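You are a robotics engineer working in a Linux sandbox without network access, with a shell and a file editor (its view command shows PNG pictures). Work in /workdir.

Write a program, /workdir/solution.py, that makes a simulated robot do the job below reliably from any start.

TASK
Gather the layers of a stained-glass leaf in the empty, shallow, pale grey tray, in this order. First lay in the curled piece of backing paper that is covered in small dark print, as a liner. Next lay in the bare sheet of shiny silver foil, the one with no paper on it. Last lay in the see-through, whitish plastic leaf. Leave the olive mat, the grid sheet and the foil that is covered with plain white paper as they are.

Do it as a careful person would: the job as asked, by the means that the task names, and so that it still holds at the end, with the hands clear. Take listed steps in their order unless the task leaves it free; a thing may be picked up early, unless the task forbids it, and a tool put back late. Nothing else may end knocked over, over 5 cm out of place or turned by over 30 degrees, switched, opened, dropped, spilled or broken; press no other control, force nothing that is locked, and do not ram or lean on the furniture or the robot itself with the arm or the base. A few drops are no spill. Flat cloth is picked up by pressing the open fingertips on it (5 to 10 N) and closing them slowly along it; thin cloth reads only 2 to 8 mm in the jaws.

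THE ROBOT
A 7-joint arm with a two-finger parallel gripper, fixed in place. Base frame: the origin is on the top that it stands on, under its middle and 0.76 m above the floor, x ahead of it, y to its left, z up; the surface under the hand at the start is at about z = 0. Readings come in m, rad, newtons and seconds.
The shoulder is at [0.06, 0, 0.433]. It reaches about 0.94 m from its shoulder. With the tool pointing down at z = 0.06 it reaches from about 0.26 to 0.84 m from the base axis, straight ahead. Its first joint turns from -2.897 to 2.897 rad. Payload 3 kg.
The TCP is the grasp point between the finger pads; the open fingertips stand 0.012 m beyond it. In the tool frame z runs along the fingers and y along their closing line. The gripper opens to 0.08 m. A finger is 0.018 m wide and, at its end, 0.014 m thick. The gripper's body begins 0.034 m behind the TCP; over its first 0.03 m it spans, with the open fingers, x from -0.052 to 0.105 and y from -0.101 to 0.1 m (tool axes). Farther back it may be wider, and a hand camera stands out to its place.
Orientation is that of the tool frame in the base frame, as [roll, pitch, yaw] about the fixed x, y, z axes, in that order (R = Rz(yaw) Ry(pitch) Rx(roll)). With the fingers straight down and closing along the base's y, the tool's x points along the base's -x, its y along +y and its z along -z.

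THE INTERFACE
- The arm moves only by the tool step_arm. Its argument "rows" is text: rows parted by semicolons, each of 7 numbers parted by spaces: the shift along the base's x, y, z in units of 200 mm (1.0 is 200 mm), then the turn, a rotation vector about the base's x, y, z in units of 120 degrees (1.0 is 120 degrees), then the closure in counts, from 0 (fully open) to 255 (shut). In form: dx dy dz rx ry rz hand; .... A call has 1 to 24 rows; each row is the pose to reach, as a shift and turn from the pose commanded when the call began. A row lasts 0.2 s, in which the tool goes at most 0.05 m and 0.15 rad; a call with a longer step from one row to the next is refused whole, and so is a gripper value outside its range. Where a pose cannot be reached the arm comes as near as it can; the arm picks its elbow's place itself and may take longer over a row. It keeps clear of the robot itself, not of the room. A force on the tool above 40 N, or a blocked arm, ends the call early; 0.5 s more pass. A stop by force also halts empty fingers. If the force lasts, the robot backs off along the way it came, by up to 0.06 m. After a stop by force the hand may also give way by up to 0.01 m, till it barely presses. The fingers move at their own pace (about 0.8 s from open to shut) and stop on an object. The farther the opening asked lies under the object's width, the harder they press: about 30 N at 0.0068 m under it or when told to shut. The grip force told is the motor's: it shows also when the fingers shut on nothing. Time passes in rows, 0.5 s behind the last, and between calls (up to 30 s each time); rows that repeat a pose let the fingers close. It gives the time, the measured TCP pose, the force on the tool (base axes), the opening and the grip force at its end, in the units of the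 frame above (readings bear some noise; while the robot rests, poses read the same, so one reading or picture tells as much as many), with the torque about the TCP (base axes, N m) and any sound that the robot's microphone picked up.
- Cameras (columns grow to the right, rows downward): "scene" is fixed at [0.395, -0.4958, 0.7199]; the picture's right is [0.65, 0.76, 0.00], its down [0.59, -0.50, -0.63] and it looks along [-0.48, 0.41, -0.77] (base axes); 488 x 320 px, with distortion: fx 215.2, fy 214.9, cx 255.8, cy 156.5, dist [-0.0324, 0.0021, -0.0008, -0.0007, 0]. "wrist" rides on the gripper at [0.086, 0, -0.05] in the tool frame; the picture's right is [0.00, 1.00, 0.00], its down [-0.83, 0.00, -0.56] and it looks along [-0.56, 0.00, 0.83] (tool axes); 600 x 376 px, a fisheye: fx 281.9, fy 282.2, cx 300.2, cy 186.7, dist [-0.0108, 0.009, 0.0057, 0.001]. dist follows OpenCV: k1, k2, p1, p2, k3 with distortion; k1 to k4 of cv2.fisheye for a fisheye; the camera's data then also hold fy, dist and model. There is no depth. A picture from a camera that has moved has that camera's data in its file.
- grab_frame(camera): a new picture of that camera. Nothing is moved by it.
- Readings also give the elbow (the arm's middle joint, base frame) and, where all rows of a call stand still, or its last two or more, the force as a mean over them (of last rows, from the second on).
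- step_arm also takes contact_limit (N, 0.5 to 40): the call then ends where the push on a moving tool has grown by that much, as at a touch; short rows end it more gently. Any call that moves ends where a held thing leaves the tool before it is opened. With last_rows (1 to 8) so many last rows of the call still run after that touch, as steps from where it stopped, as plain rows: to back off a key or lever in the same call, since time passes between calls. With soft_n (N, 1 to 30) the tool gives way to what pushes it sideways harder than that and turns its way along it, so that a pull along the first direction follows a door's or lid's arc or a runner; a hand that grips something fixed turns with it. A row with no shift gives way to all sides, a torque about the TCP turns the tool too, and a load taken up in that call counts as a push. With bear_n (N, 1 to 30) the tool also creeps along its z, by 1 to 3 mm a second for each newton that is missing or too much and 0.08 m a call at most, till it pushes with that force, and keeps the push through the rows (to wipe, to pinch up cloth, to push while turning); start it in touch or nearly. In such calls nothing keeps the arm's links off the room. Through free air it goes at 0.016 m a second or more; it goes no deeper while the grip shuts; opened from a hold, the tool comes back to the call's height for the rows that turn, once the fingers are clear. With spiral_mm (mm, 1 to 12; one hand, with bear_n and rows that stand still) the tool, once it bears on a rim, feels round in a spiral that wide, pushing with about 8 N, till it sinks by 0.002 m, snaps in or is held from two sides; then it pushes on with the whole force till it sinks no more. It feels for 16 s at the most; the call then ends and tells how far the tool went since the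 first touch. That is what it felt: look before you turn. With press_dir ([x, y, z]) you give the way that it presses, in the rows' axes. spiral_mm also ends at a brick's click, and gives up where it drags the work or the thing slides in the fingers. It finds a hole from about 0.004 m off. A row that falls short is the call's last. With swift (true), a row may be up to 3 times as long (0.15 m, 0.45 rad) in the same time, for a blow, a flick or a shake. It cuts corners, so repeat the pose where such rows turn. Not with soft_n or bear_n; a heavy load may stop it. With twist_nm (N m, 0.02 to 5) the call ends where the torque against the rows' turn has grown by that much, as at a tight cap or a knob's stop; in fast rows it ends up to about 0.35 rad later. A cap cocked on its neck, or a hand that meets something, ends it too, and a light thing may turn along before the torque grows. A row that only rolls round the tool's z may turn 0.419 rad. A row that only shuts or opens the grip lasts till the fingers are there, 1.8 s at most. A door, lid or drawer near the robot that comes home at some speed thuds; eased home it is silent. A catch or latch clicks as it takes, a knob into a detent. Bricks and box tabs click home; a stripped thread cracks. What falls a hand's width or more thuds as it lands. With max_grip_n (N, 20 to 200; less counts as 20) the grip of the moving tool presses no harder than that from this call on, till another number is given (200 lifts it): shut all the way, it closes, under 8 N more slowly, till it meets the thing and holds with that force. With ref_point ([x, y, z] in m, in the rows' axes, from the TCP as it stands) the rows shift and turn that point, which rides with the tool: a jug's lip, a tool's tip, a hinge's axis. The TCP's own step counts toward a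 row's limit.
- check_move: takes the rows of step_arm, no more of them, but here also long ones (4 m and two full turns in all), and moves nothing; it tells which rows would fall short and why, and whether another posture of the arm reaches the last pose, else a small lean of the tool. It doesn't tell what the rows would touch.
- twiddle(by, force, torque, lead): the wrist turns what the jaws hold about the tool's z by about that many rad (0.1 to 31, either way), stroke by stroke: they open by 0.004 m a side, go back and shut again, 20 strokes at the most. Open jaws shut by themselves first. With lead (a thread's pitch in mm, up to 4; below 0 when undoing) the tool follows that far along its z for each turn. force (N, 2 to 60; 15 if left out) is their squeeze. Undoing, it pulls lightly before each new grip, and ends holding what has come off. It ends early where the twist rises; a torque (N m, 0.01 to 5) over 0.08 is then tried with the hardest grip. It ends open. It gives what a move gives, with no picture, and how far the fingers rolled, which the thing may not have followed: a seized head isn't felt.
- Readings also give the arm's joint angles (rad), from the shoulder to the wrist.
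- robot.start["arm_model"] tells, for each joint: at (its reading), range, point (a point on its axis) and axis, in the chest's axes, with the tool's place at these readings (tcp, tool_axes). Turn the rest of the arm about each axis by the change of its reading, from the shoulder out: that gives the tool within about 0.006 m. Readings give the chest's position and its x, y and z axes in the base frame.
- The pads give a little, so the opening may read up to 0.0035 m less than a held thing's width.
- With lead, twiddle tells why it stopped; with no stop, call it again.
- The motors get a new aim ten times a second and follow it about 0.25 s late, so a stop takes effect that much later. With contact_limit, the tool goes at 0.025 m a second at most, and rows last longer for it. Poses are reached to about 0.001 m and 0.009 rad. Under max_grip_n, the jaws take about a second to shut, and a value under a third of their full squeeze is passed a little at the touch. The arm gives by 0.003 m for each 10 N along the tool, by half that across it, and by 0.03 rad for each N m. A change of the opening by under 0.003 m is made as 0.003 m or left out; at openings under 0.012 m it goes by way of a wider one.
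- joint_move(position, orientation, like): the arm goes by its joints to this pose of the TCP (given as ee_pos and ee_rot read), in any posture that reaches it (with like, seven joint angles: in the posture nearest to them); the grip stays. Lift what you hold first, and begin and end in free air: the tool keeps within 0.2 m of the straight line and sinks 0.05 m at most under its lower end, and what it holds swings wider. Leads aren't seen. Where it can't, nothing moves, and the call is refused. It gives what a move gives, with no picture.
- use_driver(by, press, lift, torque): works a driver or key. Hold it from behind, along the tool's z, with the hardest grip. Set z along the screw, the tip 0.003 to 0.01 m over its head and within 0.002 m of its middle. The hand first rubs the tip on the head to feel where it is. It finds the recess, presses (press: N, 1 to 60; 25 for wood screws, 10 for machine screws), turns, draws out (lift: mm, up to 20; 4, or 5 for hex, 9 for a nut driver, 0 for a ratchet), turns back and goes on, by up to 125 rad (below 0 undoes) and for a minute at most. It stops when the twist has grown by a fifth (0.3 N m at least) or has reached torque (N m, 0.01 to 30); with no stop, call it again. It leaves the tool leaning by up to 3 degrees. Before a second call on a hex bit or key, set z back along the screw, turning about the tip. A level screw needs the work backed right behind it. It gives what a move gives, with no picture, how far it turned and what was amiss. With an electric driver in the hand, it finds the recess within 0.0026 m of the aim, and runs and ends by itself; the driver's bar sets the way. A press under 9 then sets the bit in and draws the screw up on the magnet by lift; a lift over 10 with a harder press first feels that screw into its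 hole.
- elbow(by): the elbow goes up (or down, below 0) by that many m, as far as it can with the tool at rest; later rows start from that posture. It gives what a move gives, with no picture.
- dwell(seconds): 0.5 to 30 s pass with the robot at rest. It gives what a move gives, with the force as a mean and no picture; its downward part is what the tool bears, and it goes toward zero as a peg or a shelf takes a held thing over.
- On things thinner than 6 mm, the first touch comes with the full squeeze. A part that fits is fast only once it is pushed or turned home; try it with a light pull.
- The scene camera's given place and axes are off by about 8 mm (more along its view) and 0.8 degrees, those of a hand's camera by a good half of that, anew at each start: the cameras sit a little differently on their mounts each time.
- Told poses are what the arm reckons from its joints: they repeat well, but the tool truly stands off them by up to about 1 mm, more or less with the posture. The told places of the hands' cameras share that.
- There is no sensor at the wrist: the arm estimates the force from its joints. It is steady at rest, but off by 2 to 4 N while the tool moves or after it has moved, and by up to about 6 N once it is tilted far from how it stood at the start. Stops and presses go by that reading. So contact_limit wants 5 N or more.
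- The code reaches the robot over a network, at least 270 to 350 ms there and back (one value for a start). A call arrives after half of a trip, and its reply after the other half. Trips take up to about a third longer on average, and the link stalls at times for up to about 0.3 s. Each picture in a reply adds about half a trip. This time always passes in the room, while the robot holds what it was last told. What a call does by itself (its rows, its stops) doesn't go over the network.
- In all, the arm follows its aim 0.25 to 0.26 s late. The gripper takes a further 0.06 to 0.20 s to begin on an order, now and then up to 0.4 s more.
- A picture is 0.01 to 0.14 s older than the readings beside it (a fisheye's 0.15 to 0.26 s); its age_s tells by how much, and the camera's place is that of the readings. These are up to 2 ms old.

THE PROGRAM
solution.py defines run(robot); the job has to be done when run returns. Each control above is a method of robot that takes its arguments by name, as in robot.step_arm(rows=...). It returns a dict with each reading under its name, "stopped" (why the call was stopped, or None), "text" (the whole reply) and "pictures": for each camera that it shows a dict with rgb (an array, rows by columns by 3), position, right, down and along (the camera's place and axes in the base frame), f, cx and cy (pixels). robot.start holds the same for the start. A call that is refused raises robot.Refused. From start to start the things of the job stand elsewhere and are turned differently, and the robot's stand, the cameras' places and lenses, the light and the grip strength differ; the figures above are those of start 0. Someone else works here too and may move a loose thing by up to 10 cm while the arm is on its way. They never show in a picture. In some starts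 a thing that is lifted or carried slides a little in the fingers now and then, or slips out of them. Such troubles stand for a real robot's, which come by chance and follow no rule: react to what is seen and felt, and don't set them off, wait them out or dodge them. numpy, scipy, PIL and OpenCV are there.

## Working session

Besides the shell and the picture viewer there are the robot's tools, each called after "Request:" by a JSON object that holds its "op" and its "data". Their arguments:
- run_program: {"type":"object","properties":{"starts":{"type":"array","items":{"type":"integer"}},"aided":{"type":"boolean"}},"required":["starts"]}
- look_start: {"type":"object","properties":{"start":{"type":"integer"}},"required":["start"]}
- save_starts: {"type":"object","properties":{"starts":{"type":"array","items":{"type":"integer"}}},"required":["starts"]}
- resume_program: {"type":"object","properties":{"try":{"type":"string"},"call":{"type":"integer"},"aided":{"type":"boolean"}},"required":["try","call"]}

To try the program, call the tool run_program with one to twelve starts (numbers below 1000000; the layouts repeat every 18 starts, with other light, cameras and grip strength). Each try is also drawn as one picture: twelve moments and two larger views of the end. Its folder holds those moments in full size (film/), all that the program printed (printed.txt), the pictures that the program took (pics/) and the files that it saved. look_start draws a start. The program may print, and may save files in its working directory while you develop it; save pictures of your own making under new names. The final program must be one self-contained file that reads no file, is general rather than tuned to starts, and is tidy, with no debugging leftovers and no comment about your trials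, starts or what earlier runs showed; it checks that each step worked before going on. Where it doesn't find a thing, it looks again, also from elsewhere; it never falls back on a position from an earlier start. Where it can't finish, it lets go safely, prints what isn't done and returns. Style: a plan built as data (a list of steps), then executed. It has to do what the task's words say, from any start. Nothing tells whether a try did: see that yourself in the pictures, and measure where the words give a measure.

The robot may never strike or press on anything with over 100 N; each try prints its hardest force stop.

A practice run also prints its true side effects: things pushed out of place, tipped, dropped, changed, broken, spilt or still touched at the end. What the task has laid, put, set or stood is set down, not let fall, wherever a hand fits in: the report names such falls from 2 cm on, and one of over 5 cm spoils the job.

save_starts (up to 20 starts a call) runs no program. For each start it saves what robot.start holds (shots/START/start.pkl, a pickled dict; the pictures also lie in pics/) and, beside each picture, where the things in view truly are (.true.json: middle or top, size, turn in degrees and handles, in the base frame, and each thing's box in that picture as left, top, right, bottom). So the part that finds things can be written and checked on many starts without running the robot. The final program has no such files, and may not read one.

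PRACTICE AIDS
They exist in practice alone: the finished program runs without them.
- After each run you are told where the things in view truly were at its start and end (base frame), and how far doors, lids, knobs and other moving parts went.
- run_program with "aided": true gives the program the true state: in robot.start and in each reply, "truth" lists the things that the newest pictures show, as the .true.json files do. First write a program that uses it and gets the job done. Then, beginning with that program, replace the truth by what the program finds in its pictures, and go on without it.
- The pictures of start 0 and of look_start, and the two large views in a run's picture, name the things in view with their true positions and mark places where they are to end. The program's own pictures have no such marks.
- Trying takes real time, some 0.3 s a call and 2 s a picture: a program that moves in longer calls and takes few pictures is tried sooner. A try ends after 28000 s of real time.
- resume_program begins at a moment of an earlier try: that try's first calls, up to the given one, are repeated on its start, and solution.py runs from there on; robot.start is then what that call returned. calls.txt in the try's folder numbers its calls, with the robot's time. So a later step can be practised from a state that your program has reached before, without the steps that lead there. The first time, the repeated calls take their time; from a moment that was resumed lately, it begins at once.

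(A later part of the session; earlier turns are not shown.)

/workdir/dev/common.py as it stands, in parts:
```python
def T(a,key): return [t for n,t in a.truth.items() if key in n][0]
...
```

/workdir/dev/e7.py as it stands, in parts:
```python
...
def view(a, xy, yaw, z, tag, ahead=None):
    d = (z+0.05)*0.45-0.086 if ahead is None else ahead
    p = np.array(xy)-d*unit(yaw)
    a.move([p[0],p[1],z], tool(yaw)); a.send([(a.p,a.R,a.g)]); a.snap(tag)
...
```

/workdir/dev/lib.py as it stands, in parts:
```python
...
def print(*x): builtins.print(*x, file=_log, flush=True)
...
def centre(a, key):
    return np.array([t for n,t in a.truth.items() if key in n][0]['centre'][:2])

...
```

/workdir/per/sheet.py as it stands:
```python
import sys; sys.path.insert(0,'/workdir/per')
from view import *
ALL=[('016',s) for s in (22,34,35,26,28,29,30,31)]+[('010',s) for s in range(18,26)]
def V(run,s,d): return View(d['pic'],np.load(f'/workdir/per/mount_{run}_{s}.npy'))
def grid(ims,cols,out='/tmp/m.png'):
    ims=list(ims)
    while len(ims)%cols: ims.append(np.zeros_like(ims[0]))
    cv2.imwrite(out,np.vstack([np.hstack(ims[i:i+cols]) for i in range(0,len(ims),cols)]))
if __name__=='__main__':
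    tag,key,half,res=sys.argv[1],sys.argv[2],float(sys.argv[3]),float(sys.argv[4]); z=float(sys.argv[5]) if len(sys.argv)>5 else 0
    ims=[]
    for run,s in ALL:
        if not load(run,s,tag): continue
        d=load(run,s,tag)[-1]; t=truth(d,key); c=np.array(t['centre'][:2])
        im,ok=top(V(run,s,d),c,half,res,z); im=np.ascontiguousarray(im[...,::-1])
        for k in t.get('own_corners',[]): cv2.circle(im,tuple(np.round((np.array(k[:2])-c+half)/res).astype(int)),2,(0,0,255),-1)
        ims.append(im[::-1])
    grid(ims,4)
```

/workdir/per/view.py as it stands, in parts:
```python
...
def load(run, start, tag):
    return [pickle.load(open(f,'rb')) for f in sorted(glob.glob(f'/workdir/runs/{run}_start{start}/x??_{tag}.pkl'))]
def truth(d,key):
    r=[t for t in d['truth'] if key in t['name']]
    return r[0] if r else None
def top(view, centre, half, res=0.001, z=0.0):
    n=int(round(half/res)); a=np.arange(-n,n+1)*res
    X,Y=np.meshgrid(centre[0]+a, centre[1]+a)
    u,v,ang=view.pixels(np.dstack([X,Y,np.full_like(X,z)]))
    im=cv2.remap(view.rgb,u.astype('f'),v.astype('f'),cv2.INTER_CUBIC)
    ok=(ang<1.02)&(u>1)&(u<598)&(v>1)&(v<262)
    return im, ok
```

View /tmp/m.png

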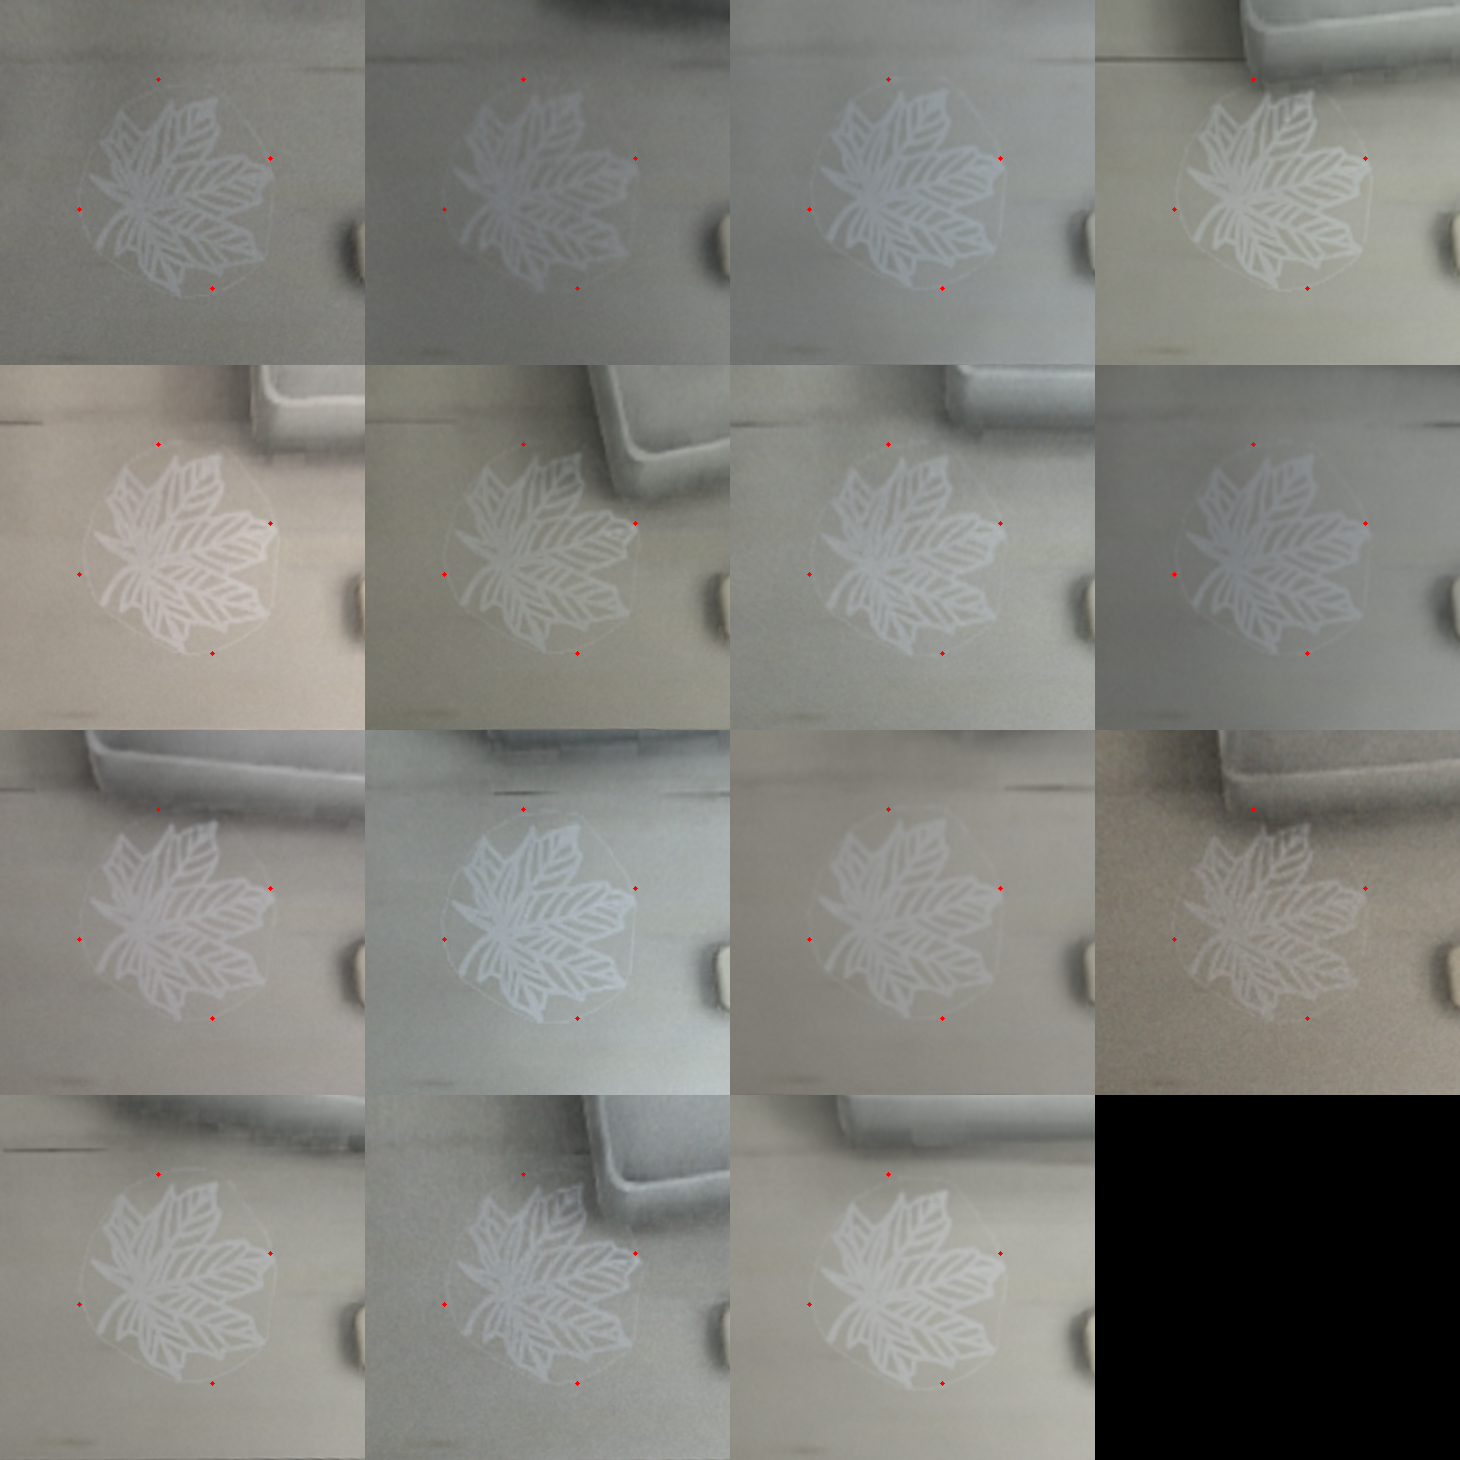

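```bash
cd /workdir; cat > per/col.py <<'E'
import sys; sys.path.insert(0,'/workdir/per')
from sheet import *
def feat(im,ok):
    l=np.log(im.astype('f')+4); L=l.mean(2); blue=l[...,2]-(l[...,0]+l[...,1])/2; red=l[...,0]-l[...,1]
    return L,blue,red
ims=[]
for run,s in ALL:
    o=[]
    d=load(run,s,'s1')[0]; v=V(run,s,d); lc=np.array(truth(d,'acetate')['centre'][:2])
    def at(v,c,h=0.012):
        im,ok=top(v,c,h); return np.array([np.median(f) for f in feat(im,ok)])
    t=at(v,lc+[-0.07,0]); o.append(t)
    o+= [at(v,lc+[0.25,0.07])-t, at(v,lc)-t, at(v,truth(d,'marker tray')['centre'][:2])-t]
    d=load(run,s,'s3')[0]; v=V(run,s,d); t=at(v,lc+[0.32,-0.33]); o+=[t, at(v,lc+[0.41,-0.33])-t, at(v,lc+[0.45,-0.13])-t, at(v,lc+[0.17,-0.11])-t, at(v,lc+[0.19,-0.24])-t, at(v,lc+[0.137,-0.24],0.008)-t]
    print(s,' | '.join(' '.join(f'{x*100:3.0f}' for x in y) for y in o))
for run,s in [ALL[i] for i in (1,4,11)]:
    row=[]
    for tag,c in (('s1',(0.2,0.45)),('s3',(0.42,0.17))):
        d=load(run,s,tag)[0]; im,ok=top(V(run,s,d),c,0.3,0.0014); L,b,r=feat(im,ok)
        b=cv2.GaussianBlur(b,(0,0),1.5)
        row+=[im[::-1,:,::-1],cv2.cvtColor(np.clip(128+(b-np.median(b[ok]))*1000,0,255).astype('u1')[::-1]*ok[::-1],cv2.COLOR_GRAY2BGR)]
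    ims+=row
grid(ims,4)
print('table | table2 leaf tray | table foil card grid print curl')
E
python per/col.py
```

```text
22 486  -5   1 |  33   2  -1 |  19   5  -1 |  14   6  -3 | 523  -2  -1 |  26   3  -0 |  -4   0   1 |  -7   5   1 |  -5   0   1 |  -8   2   1
34 485  -4  -1 |  39   2  -1 |  14   5  -1 |  24   7  -4 | 529  -0  -2 |  21   3   0 |   3   0   0 | -10   4   0 |  -7   1   0 |  -5   2  -0
35 487  -1  -2 |  39   2  -1 |  19   5  -2 |  25   7  -4 | 538   2  -4 |  17  -1   1 |   3   1   0 |  -9   4   0 |  -7   0   1 |  -7   1   0
26 484  -7  -1 |  26   1   0 |  19   5  -1 |  11   6  -3 | 530  -5  -1 |  25   4   1 |  -3   0   0 | -10   5   0 |  -7   0   1 |  -6   2   0
28 514 -10   6 |  26   1  -0 |  19   5  -2 |  14   5  -3 | 541  -8   5 |  14   7  -5 |  -2   0   0 |  -8   5   0 |  -6   0   1 |  -4   2  -0
29 489  -9   1 |  31   2  -0 |  18   5  -1 |  20   6  -3 | 531  -6   0 |  22   3   0 |   1   0   0 |  -6   5   0 |  -6   0   1 |  -4   1   0
30 498  -4  -1 |  31   1  -0 |  16   4  -2 |  18   5  -3 | 536  -2  -2 |  19   2   1 |  -0   0   0 | -12   4   0 |  -7   0   1 |  -7   2   0
31 485  -4  -1 |  43   2  -1 |  21   5  -2 |  26   7  -3 | 525  -1  -2 |  20   2   0 |   2   1   1 | -12   5   0 |  -9   1   1 |  -9   2   0
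18 495  -6   3 |  31   1  -0 |  18   5  -2 |  17   5  -3 | 519  -4   2 |  23   2  -0 |   4   0   0 |  -4   5   1 |  -6   0   1 |  -4   1   0
19 503  -1  -3 |  36   2  -1 |  20   5  -2 |  19   6  -4 | 553   2  -4 |   2  -2   4 |  -5   1  -0 | -18   5   0 |  -9   0   1 | -11   2   0
20 498  -7   1 |  24   2  -0 |  18   5  -1 |  11   6  -3 | 535  -4   0 |  21   4  -0 |   0   0   0 |  -6   5   1 |  -5   0   1 |  -2   2   0
21 493 -12   5 |  29   2  -0 |  18   5  -2 |  12   6  -3 | 532  -9   4 |  22   6  -3 |  -4   1   1 | -12   5   0 |  -8   0   1 |  -8   2   0
22 486  -5   1 |  33   2  -1 |  18   5  -1 |  14   6  -3 | 523  -2  -1 |  26   3  -0 |  -4   0   1 |  -8   5   1 |  -5   0   1 |  -8   2   1
23 482  -7   2 |  25   1  -0 |  17   5  -2 |  11   6  -3 | 529  -4   0 |  23   4  -1 |  -3   0   0 |  -7   5   0 |  -5   0   1 |  -3   2   0
24 507  -3  -1 |  26   1  -0 |  16   4  -2 |  16   5  -3 | 531  -1  -2 |  17   4  -0 |  -3   0   1 |  -8   4   0 |  -6   0   1 |  -5   2   0
25 505  -6   1 |  27   1  -1 |  19   4  -2 |  12   5  -3 | 533  -4   0 |  20   4  -0 |  -0   0   0 |  -6   5   0 |  -6   0   1 |  -4   2   0
table | table2 leaf tray | table foil card grid print curl
```

View /tmp/m.png

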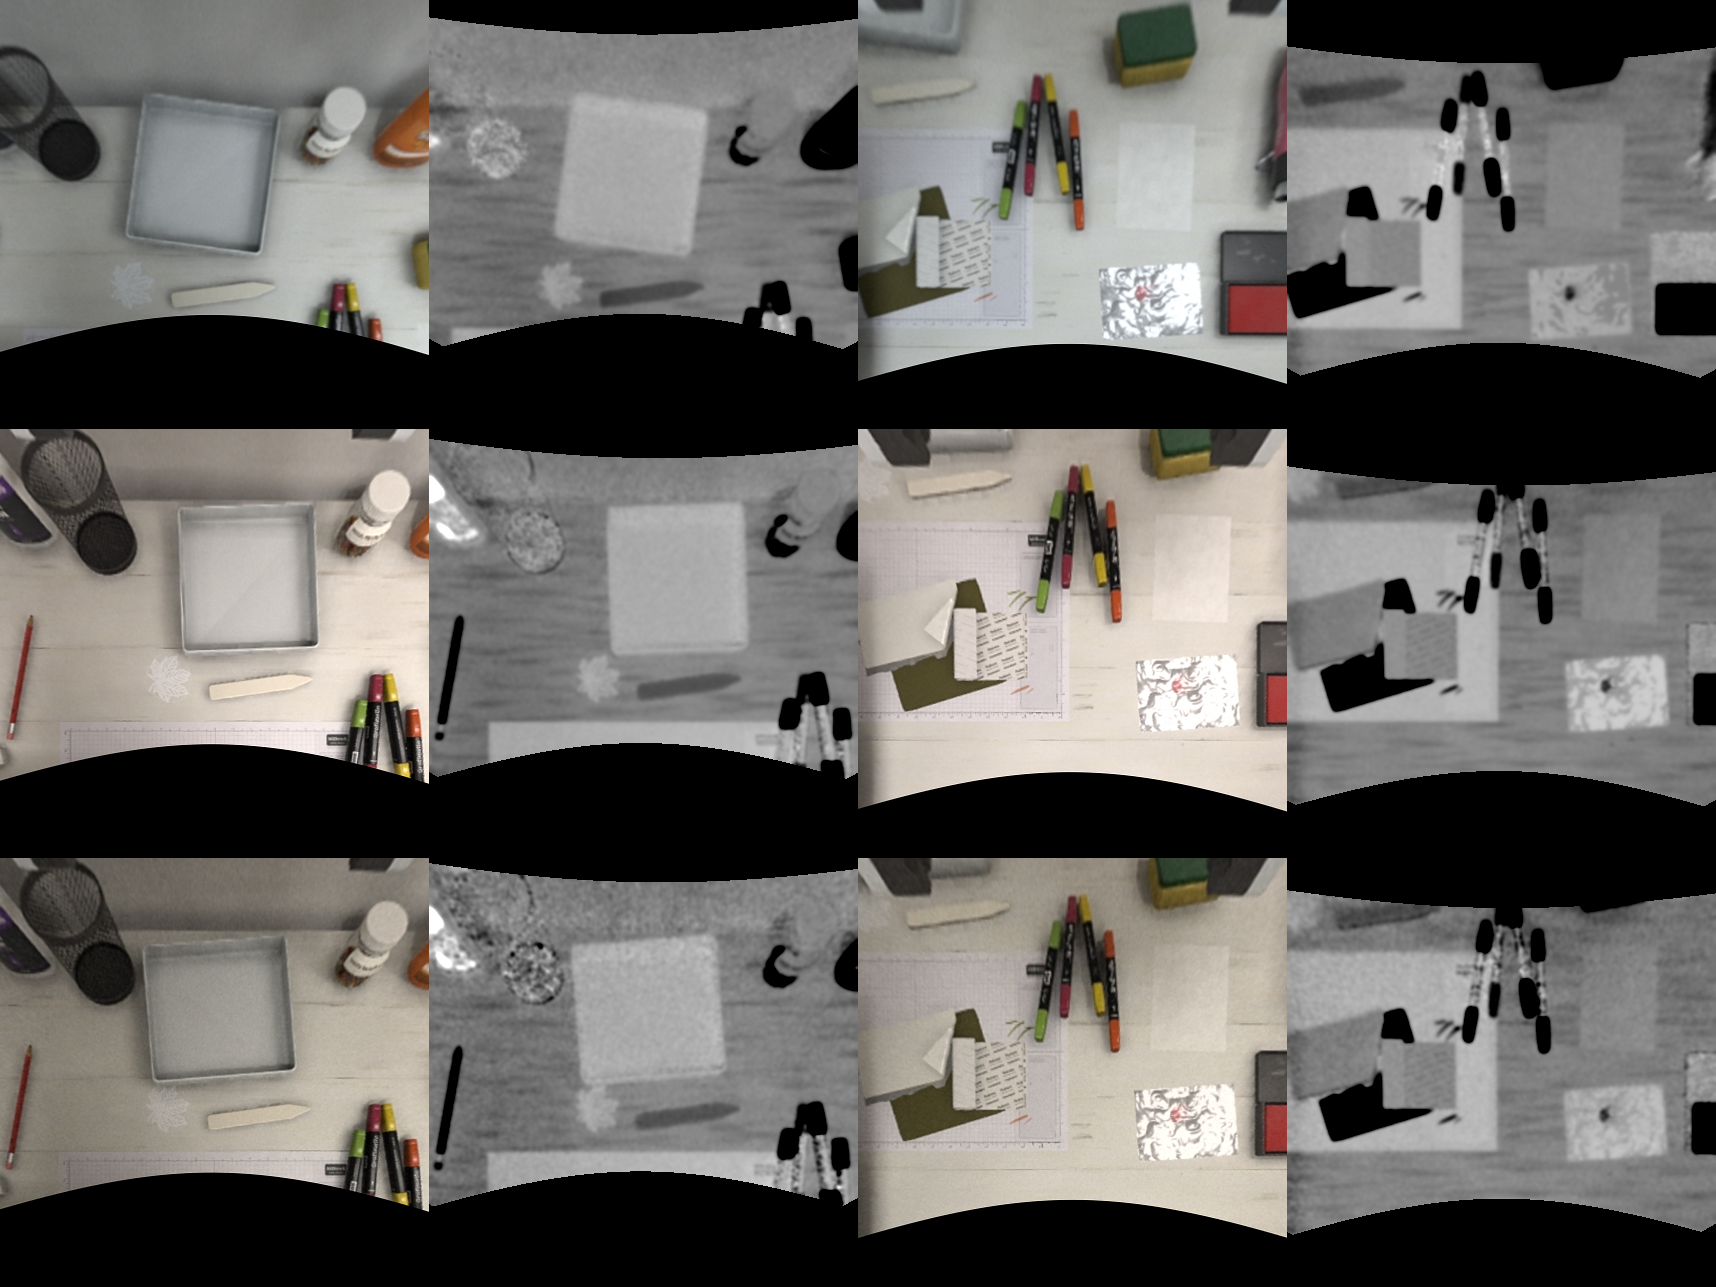

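```bash
cd /workdir; mkdir -p src; cat > src/a_head.py <<'E'
"""Lay the printed backing paper, the bare foil and the clear leaf into the tray, in that order.

Everything is found in pictures of the wrist camera, redrawn as charts seen from straight above.
Lengths are in metres and angles in degrees. The hand always points down; its yaw is the direction
in which its camera looks, and its jaws close across that direction.
"""
import itertools
from dataclasses import dataclass

import cv2
import numpy as np
from scipy.optimize import least_squares
from scipy.spatial.transform import Rotation

# The things.
TRAY_SIZE, TRAY_HEIGHT = (0.19, 0.18), 0.022
PRINT_SIZE, CURL_WIDTH, CURL_HEIGHT = (0.068, 0.094), 0.033, 0.009
FOIL_SIZE = (0.14, 0.10)
LEAF_RADIUS = 0.033


E
cat > src/b_geo.py <<'E'
# ---------------------------------------------------------------- geometry

def unit(angle):
    return np.array([np.cos(np.radians(angle)), np.sin(np.radians(angle))])


def nearest_turn(angle, wanted, period):
    """The angle that is equal to `angle` but for whole periods and lies nearest to `wanted`."""
    return angle + period * round((wanted - angle) / period)


@dataclass
class Pose:
    """Where a flat thing lies, and how well the picture bears that out."""
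    centre: np.ndarray
    angle: float = 0.0
    rating: float = 0.0

    def at(self, along, across):
        return self.centre + along * unit(self.angle) + across * unit(self.angle + 90)

    def offset(self, point):
        return np.array([unit(self.angle), unit(self.angle + 90)]) @ (point - self.centre)


class View:
    """A picture of the fisheye. `mount` shifts and turns the told camera, in its own axes."""
    CLEAR_ROWS = 0.69

    def __init__(self, picture, mount):
        self.picture, self.mount = picture, mount

    def camera(self, mount=None):
        mount = self.mount if mount is None else mount
        axes = np.column_stack([self.picture[key] for key in ("right", "down", "along")])
        eye = self.picture["position"] + axes @ mount[:3]
        return eye, axes @ Rotation.from_rotvec(mount[3:]).as_matrix()

    def rays(self, points):
        eye, axes = self.camera()
        return (points - eye) @ axes

    def on_table(self, rays, mount=None):
        eye, axes = self.camera(mount)
        ways = rays @ axes.T
        return eye[:2] - ways[..., :2] * eye[2] / ways[..., 2:]

    def middle(self):
        return self.on_table(np.array([0.0, -0.1, 1.0]))

    def sample(self, points):
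        """The colours at a grid of points, and which of them are in sight, clear of the fingers."""
        picture, k = self.picture, self.picture["dist"]
        x, y, z = np.moveaxis(self.rays(points), -1, 0)
        aside = np.hypot(x, y) + 1e-12
        angle = np.minimum(np.arctan2(aside, z), 1.3)
        scale = angle * np.polyval([k[3], k[2], k[1], k[0], 1], angle ** 2) / aside
        column = (picture["cx"] + picture["f"] * x * scale).astype("f")
        row = (picture["cy"] + picture["fy"] * y * scale).astype("f")
        rows, columns = picture["rgb"].shape[:2]
        seen = (angle < 1.02) & (column > 1) & (column < columns - 2) & (row > 1)
        colours = cv2.remap(picture["rgb"], column, row, cv2.INTER_CUBIC, borderMode=cv2.BORDER_REPLICATE)
        return colours, seen & (row < self.CLEAR_ROWS * rows)


class Chart:
    """A level plane as seen from above, in logarithms, so that shade and colour cast drop out."""

    def __init__(self, view, centre, radius, height=0.0, step=0.001):
        self.centre, self.step, self.half = np.array(centre, float), step, round(radius / step)
        ticks = np.arange(-self.half, self.half + 1) * step
        x, y = np.meshgrid(centre[0] + ticks, centre[1] + ticks)
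        colours, self.seen = view.sample(np.dstack([x, y, np.full_like(x, height)]))
        red, green, blue = np.moveaxis(np.log(colours.astype("f") + 4), -1, 0)
        self.light = (red + green + blue) / 3
        self.blue = self.smooth(blue - red, 0.001)
        self.pink = self.smooth(red - green, 0.001)

    def points(self, pixels):
        return self.centre + (np.asarray(pixels) - self.half) * self.step

    def smooth(self, layer, sigma):
        return cv2.GaussianBlur(layer.astype("f"), (0, 0), sigma / self.step)

    def disc(self, diameter):
        size = 2 * round(diameter / self.step / 2) + 1
        return cv2.getStructuringElement(cv2.MORPH_ELLIPSE, (size, size))

    def morph(self, layer, operation, diameter):
        return cv2.morphologyEx(layer.astype("f"), operation, self.disc(diameter))

    def usual(self, layer, percentile=50):
        return np.percentile(layer[self.seen], percentile) if self.seen.any() else 0.0

    def pale(self):
        """Where the chart shows something white or grey."""
        coloured = np.hypot(self.blue - self.usual(self.blue), self.pink - self.usual(self.pink)) > 0.16
        return self.seen & ~coloured & (self.light > self.usual(self.light, 75) - 0.9)

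    def best_pose(self, layers, angles, rate, step):
        """Try a pattern at every place and angle.

        rate(mean, *layers) rates the pattern for all places at once; mean(layer, along, across)
        is the mean of a layer over that box, in the pattern's own axes.
        """
        shrink, half = self.step / step, int(self.half * self.step / step)
        size = (2 * half + 1,) * 2
        layers = [self.smooth(layer, step / 2) for layer in layers]

        def mean(layer, along, across):
            box = [2 * round((high - low) / step / 2 - 0.5) + 1 for low, high in (along, across)]
            shift = np.array([[1, 0, -sum(along) / 2 / step], [0, 1, -sum(across) / 2 / step]])
            return cv2.warpAffine(cv2.blur(layer, box, borderType=cv2.BORDER_CONSTANT), shift, size)

        best = Pose(self.centre, 0.0, -np.inf)
        for angle in angles:
            turn = cv2.getRotationMatrix2D((self.half, self.half), float(angle), shrink)
            turn[:, 2] += half - self.half
            ratings = rate(mean, *(cv2.warpAffine(layer, turn, size) for layer in layers))
            _, rating, _, pixel = cv2.minMaxLoc(ratings)
            if rating > best.rating:
                best = Pose(Pose(self.centre, angle).at(*(np.array(pixel) - half) * step), float(angle), rating)
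        return best


def ramp(value, low, high):
    return np.clip((value - low) / (high - low), 0, 1).astype("f")


E
cat > src/c_find.py <<'E'
# ---------------------------------------------------------------- finding the things

def fit_pattern(view, centre, radius, height, layers_of, rate, size):
    """Search a disc for a pattern that looks the same after half a turn: roughly, then finely."""
    chart = Chart(view, centre, radius + np.hypot(*size) / 2 + 0.02, height)
    rough = chart.best_pose(layers_of(chart), range(0, 180, 5), rate, 0.003)
    chart = Chart(view, rough.centre, np.hypot(*size) / 2 + 0.04, height)
    return chart.best_pose(layers_of(chart), rough.angle + np.arange(-5, 5.5, 1), rate, 0.001)


def quarters(size):
    return itertools.product(*([(-side / 2, 0), (0, side / 2)] for side in size))


def borders(size, width):
    """The four strips round a rectangle."""
    x, y = size[0] / 2, size[1] / 2
    return [((x, x + width), (-y, y)), ((-x - width, -x), (-y, y)),
            ((-x, x), (y, y + width)), ((-x, x), (-y - width, -y))]


def filled_rectangle(size, width):
    """Rates a rectangle that a layer fills evenly, with little of it on any side."""
    def rate(mean, layer):
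        inside = np.array([mean(layer, *box) for box in quarters(size)])
        outside = np.array([mean(layer, *box) for box in borders(size, width)])
        return (inside.mean(0) + inside.min(0) - outside.mean(0) - outside.max(0)) / 2
    return rate


def find_tray(view, centre, radius):
    """The tray is bluer than what is round it, along all of its rim that is in sight."""
    def layers_of(chart):
        pale = chart.pale()
        return [chart.blue * pale, pale]

    def rate(mean, blue, pale):
        total = 0
        for axis, sign in itertools.product((0, 1), (1, -1)):
            def box(across, along):
                return (sorted(sign * np.array(across)), along)[::1 - 2 * axis]
            inner, outer = box((-0.009, 0), (-0.006, 0.006)), box((0, 0.009), (-0.006, 0.006))
            shares = mean(pale, *inner), mean(pale, *outer)
            rise = mean(blue, *inner) / (shares[0] + 1e-6) - mean(blue, *outer) / (shares[1] + 1e-6)
            edge = ramp(rise, 0.01, 0.07) * (np.minimum(*shares) > 0.6)
            depth, length = TRAY_SIZE[axis] / 2, TRAY_SIZE[1 - axis] / 2
            total = total + mean(edge, *box((depth - 0.002, depth + 0.002), (-length, length))) / 4
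        return total

    return fit_pattern(view, centre, radius, TRAY_HEIGHT, layers_of, rate, TRAY_SIZE)


def ink(chart):
    """Thin dark strokes on a pale ground."""
    ground = chart.morph(chart.light, cv2.MORPH_CLOSE, 0.006)
    plain = chart.morph(ground, cv2.MORPH_GRADIENT, 0.006) < 0.15
    return ramp(ground - chart.light, 0.05, 0.18) * chart.pale() * plain


def find_paper(view, centre, radius):
    """The pose of the printed face; it points away from the curl, which covers one long side."""
    face = fit_pattern(view, centre, radius, 0.001, lambda chart: [ink(chart)],
                       filled_rectangle(PRINT_SIZE, 0.012), PRINT_SIZE)
    return face


def find_foil(view, centre, radius):
    """The foil glitters, or else is a colder grey than the table."""
    def layers_of(chart):
        glitter = ramp(chart.morph(chart.light, cv2.MORPH_GRADIENT, 0.005), 0.05, 0.2)
        return [glitter * chart.morph(chart.pale(), cv2.MORPH_ERODE, 0.006)]
    return fit_pattern(view, centre, radius, 0.0, layers_of, filled_rectangle(FOIL_SIZE, 0.012), FOIL_SIZE)


E
cat > per/t.py <<'E'
import sys,time,pickle,glob; sys.path.insert(0,'/workdir/per')
src=''.join(open(f).read() for f in sorted(glob.glob('/workdir/src/[abc]_*.py'))); exec(compile(src,'sol','exec'))
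from view import load, truth
from sheet import ALL, grid
def V(run,s,d): return View(d['pic'],np.load(f'/workdir/per/mount_{run}_{s}.npy'))
def true_pose(d,key):
    t=truth(d,key)
    if t is None: return None
    if key=='marker tray': return Pose(np.array(t['centre'][:2]),t['yaw'])
    k=np.array(t['own_corners'])[:,:2]
    if key=='printed':
        v=k[2]-k[1]; p=Pose((k[1]+k[2])/2,np.degrees(np.arctan2(v[1],v[0]))-90); return Pose(p.at(-0.034,0),p.angle)
    if key=='acetate': return Pose(np.array(t['centre'][:2])-[0.002,0],0)
    v=k[1]-k[0]+k[2]-k[3]; return Pose(k.mean(0),np.degrees(np.arctan2(v[1],v[0])))
def test(find,key,tags,radius=0.35,period=180,sets=ALL):
    for tag in tags:
        o=[]; t0=time.time()
        for run,s in sets:
            for d in load(run,s,tag)[-1:]:
                v=V(run,s,d); p=find(v,v.middle(),radius); T=true_pose(d,key)
                e=T.offset(p.centre)*1e3 if T else np.array([999,999])
                o.append(f'{p.rating:.2f}'+(f'({e[0]:.0f},{e[1]:.0f},{nearest_turn(p.angle,T.angle,period)-T.angle:.0f})' if np.hypot(*e)<30 else 'x'))
        print(tag,f'{(time.time()-t0)/max(len(o),1):.1f}s',' '.join(o),flush=True)
E
python - <<'E'
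exec(open('/workdir/per/t.py').read())
S=ALL[:8]+ALL[9:12]
test(find_tray,'marker tray',['s1','s2','s3','paper','paper_over','tray1','foil_over','tray2','leaf_over','tray3'],period=90,sets=S)
test(find_paper,'printed',['s1','s2','s3','s4','paper','paper_pre','tray1','foil','tray2'],sets=S)
test(find_foil,'flat foil',['s1','s2','s3','s4','paper','foil','foil_pre','tray1'],sets=S)
E
```

```text
s1 0.6s 0.44(-1,7,0) 0.49(-2,-0,-1) 0.47(3,-2,-1) 0.51(-3,-1,0) 0.50(2,1,0) 0.49(-2,0,0) 0.50(4,-0,0) 0.50(-3,0,-1) 0.48(-5,1,0) 0.43(1,5,0) 0.49(1,4,-1)
s2 0.6s 0.23x 0.22x 0.19(15,2,1) 0.22(-20,1,0) 0.22x 0.24(-15,-2,0) 0.21x 0.16x 0.17(-15,-4,0) 0.22x 0.22(-8,10,0)
s3 0.6s 0.24x 0.23x 0.23x 0.24x 0.25x 0.24x 0.24x 0.23x 0.15x 0.24x 0.25x
paper 0.5s 0.14x 0.19x 0.23x 0.20x 0.22x 0.13x 0.24x 0.24x 0.11x 0.14x 0.12x
paper_over 0.5s 0.28(-1,3,0) 0.32(-0,-2,0) 0.27(-0,-0,0) 0.28(-2,-1,0) 0.26(19,2,2) 0.27(-22,5,-1) 0.33(1,1,1) 0.32(-1,-0,0) 0.31(-3,-2,0) 0.25x 0.31(-0,2,0)
tray1 0.5s 0.46(-1,4,0) 0.50(-2,0,-1) 0.44(1,0,0) 0.46(-2,-1,0) 0.49(1,2,0) 0.45(-1,0,0) 0.47(2,0,0) 0.51(-2,-0,-1) 0.46(-4,1,0) 0.41(1,1,0) 0.49(1,2,-1)
foil_over 0.5s 0.28(-0,-14,0) 0.25(-20,1,-1) 0.25(13,-1,-1) 0.26(-12,0,0) 0.28(12,2,0) 0.26(-11,0,0) 0.26(18,-0,0) 0.27(-11,-0,0) 0.25(-21,2,0) 0.27(1,2,0) 0.25(1,13,0)
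tray2 0.6s 0.46(0,4,0) 0.50(-2,0,-1) 0.45(1,-0,0) 0.47(-2,-0,0) 0.49(1,1,0) 0.44(-1,1,0) 0.48(2,0,0) 0.50(-2,-0,-1) 0.47(-4,1,0) 0.42(1,2,0) 0.49(1,3,-1)
leaf_over 0.5s 0.20(0,-12,0) 0.22(1,0,-1) 0.22(-4,-0,0) 0.21(-0,0,0) 0.22(-16,2,-1) 0.21(19,-0,-1) 0.22(-3,-0,1) 0.28(0,-0,-1) 0.19(-1,2,0) 0.24(1,0,-1) 0.22(1,0,0)
tray3 0.5s 0.44(-0,4,0) 0.50(-2,0,-1) 0.45(2,-1,-1) 0.48(-2,0,0) 0.46(1,1,0) 0.44(-1,0,0) 0.45(2,-1,0) 0.50(-2,0,-1) 0.44(-4,2,0) 0.43(1,2,0) 0.51(0,3,0)
s1 0.2s 0.09x 0.03x 0.10x 0.16x 0.11x 0.11x 0.03x 0.06x 0.17x 0.02x 0.08x
s2 0.2s 0.22(-2,-2,-2) 0.12(-1,0,-4) 0.20(-2,0,-3) 0.22(-1,0,-3) 0.21(-1,0,-3) 0.21(-2,0,-2) 0.18(-1,-0,-2) 0.19(-2,-0,-2) 0.23(-4,-1,-2) 0.17(-3,0,-3) 0.20(-2,-1,-4)
s3 0.2s 0.20(-3,-2,-3) 0.12(-2,-2,-3) 0.19(-2,-0,-1) 0.21(-1,-0,-3) 0.21(-0,-1,-1) 0.20(-1,1,-4) 0.17(-1,-1,-2) 0.18(-1,-1,-2) 0.23(-4,-1,-2) 0.15(-2,-1,-1) 0.19(-2,-0,-4)
s4 0.2s 0.07x 0.04x 0.06x 0.09x 0.10x 0.08x 0.08(11,25,17) 0.06x 0.06x 0.08x 0.09x
paper 0.2s 0.19(-3,-3,-1) 0.17(-2,-9,-2) 0.23(-2,0,-1) 0.23(-0,-1,-1) 0.23(1,0,-1) 0.24(-1,1,-1) 0.23(-1,-1,-1) 0.23(-1,-1,-1) 0.23(-3,-2,-1) 0.22(-2,-0,-1) 0.24(-2,-1,-1)
paper_pre 0.2s 0.17(5,-20,-85) 0.14(1,-24,74) 0.15(2,-17,80) 0.16(3,-15,82) 0.15(6,-17,-80) 0.16(3,-16,-86) 0.14(4,-20,77) 0.16(-5,-15,84) 0.14(4,-18,-83) 0.14(7,-19,-73) 0.16(1,-15,81)
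tray1 0.2s 0.19(-5,1,-4) 0.15(-2,3,-7) 0.18(-2,2,-6) 0.18(-3,-1,-5) 0.17(-2,-1,-6) 0.18(-2,0,-6) 0.18(-2,1,-4) 0.18(-3,1,-5) 0.18(-4,3,-5) 0.16(-3,2,-4) 0.19(-2,2,-7)
foil 0.2s 0.10x 0.08x 0.12x 0.11x 0.14x 0.11x 0.10x 0.10x 0.13x 0.11x 0.10x
tray2 0.2s 0.06x 0.04x 0.07x 0.06x 0.06x 0.05x 0.04x 0.17x 0.15x 0.05x 0.05x
s1 0.3s 0.18x 0.11x 0.18x 0.18x 0.16x 0.16x 0.17x 0.19x 0.18x 0.17x 0.18x
s2 0.3s 0.36x 0.31x 0.35x 0.36x 0.36x 0.36x 0.35x 0.34x 0.34x 0.34x 0.35x
s3 0.3s 0.41(-1,-3,-2) 0.39(0,-1,-0) 0.46(0,1,1) 0.47(1,-0,-0) 0.37x 0.44(1,1,-1) 0.38(2,-0,-1) 0.48(1,0,-0) 0.37(-3,-1,1) 0.36(-0,-0,-1) 0.42(0,-1,-0)
s4 0.3s 0.67(-1,-3,-1) 0.59(-1,-2,-1) 0.55(-1,1,-1) 0.60(1,1,-1) 0.52(2,-0,-0) 0.59(1,0,-1) 0.58(1,-1,-0) 0.55(-0,-2,-0) 0.53(-2,-2,-1) 0.57(-0,-0,-1) 0.57(-0,-0,-1)
paper 0.3s 0.36(-25,13,20) 0.40(-25,9,18) 0.33x 0.32x 0.30x 0.30x 0.30x 0.34x 0.25x 0.34x 0.27x
foil 0.3s 0.40(-1,-2,-2) 0.37(0,-2,-1) 0.37(-1,1,-0) 0.39(1,1,-1) 0.35(1,1,-1) 0.39(1,1,-1) 0.37(0,0,-1) 0.36(1,0,-1) 0.37(-1,-1,-1) 0.59(-0,0,1) 0.40(-1,-1,-1)
foil_pre 0.3s 0.31x 0.28x 0.29x 0.30x 0.30x 0.28x 0.28x 0.29x 0.29x 0.48(-20,1,-4) 0.29x
tray1 0.3s 0.31x 0.40x 0.45x 0.41x 0.44x 0.43x 0.41x 0.42x 0.42x 0.38x 0.35x
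```

```bash
cd /workdir; python - <<'E'
exec(open('/workdir/per/t.py').read())
def g(a,lo,hi): return cv2.cvtColor((ramp(a,lo,hi)*255).astype('u1')[::-1],cv2.COLOR_GRAY2BGR)
ims=[]
for (run,s),tag in ((ALL[1],'tray2'),(ALL[4],'tray2'),(ALL[3],'foil_over'),(ALL[4],'paper_over'),(ALL[1],'leaf_over'),(ALL[11],'tray3')):
    d=load(run,s,tag)[-1]; v=V(run,s,d); T=true_pose(d,'marker tray')
    c=Chart(v,T.centre,0.14,0.022); m=c.usual(c.light); b=c.usual(c.blue)
    ims+=[g(c.light,m-0.6,m+0.4),g(c.morph(c.light,cv2.MORPH_TOPHAT,0.008),0,0.25),g(c.blue,b-0.1,b+0.1)]
for (run,s),tag in ((ALL[1],'s3'),(ALL[4],'s3'),(ALL[3],'paper'),(ALL[1],'paper')):
    d=load(run,s,tag)[-1]; v=V(run,s,d); T=true_pose(d,'printed')
    c=Chart(v,T.centre,0.14); m=c.usual(c.light); b=c.usual(c.blue)
    ims+=[g(c.light,m-0.6,m+0.4),g(c.morph(c.light,cv2.MORPH_BLACKHAT,0.006),0,0.25),g(ink(c),0,1)]
grid(ims,6)
E
```

```text
(no output)
```

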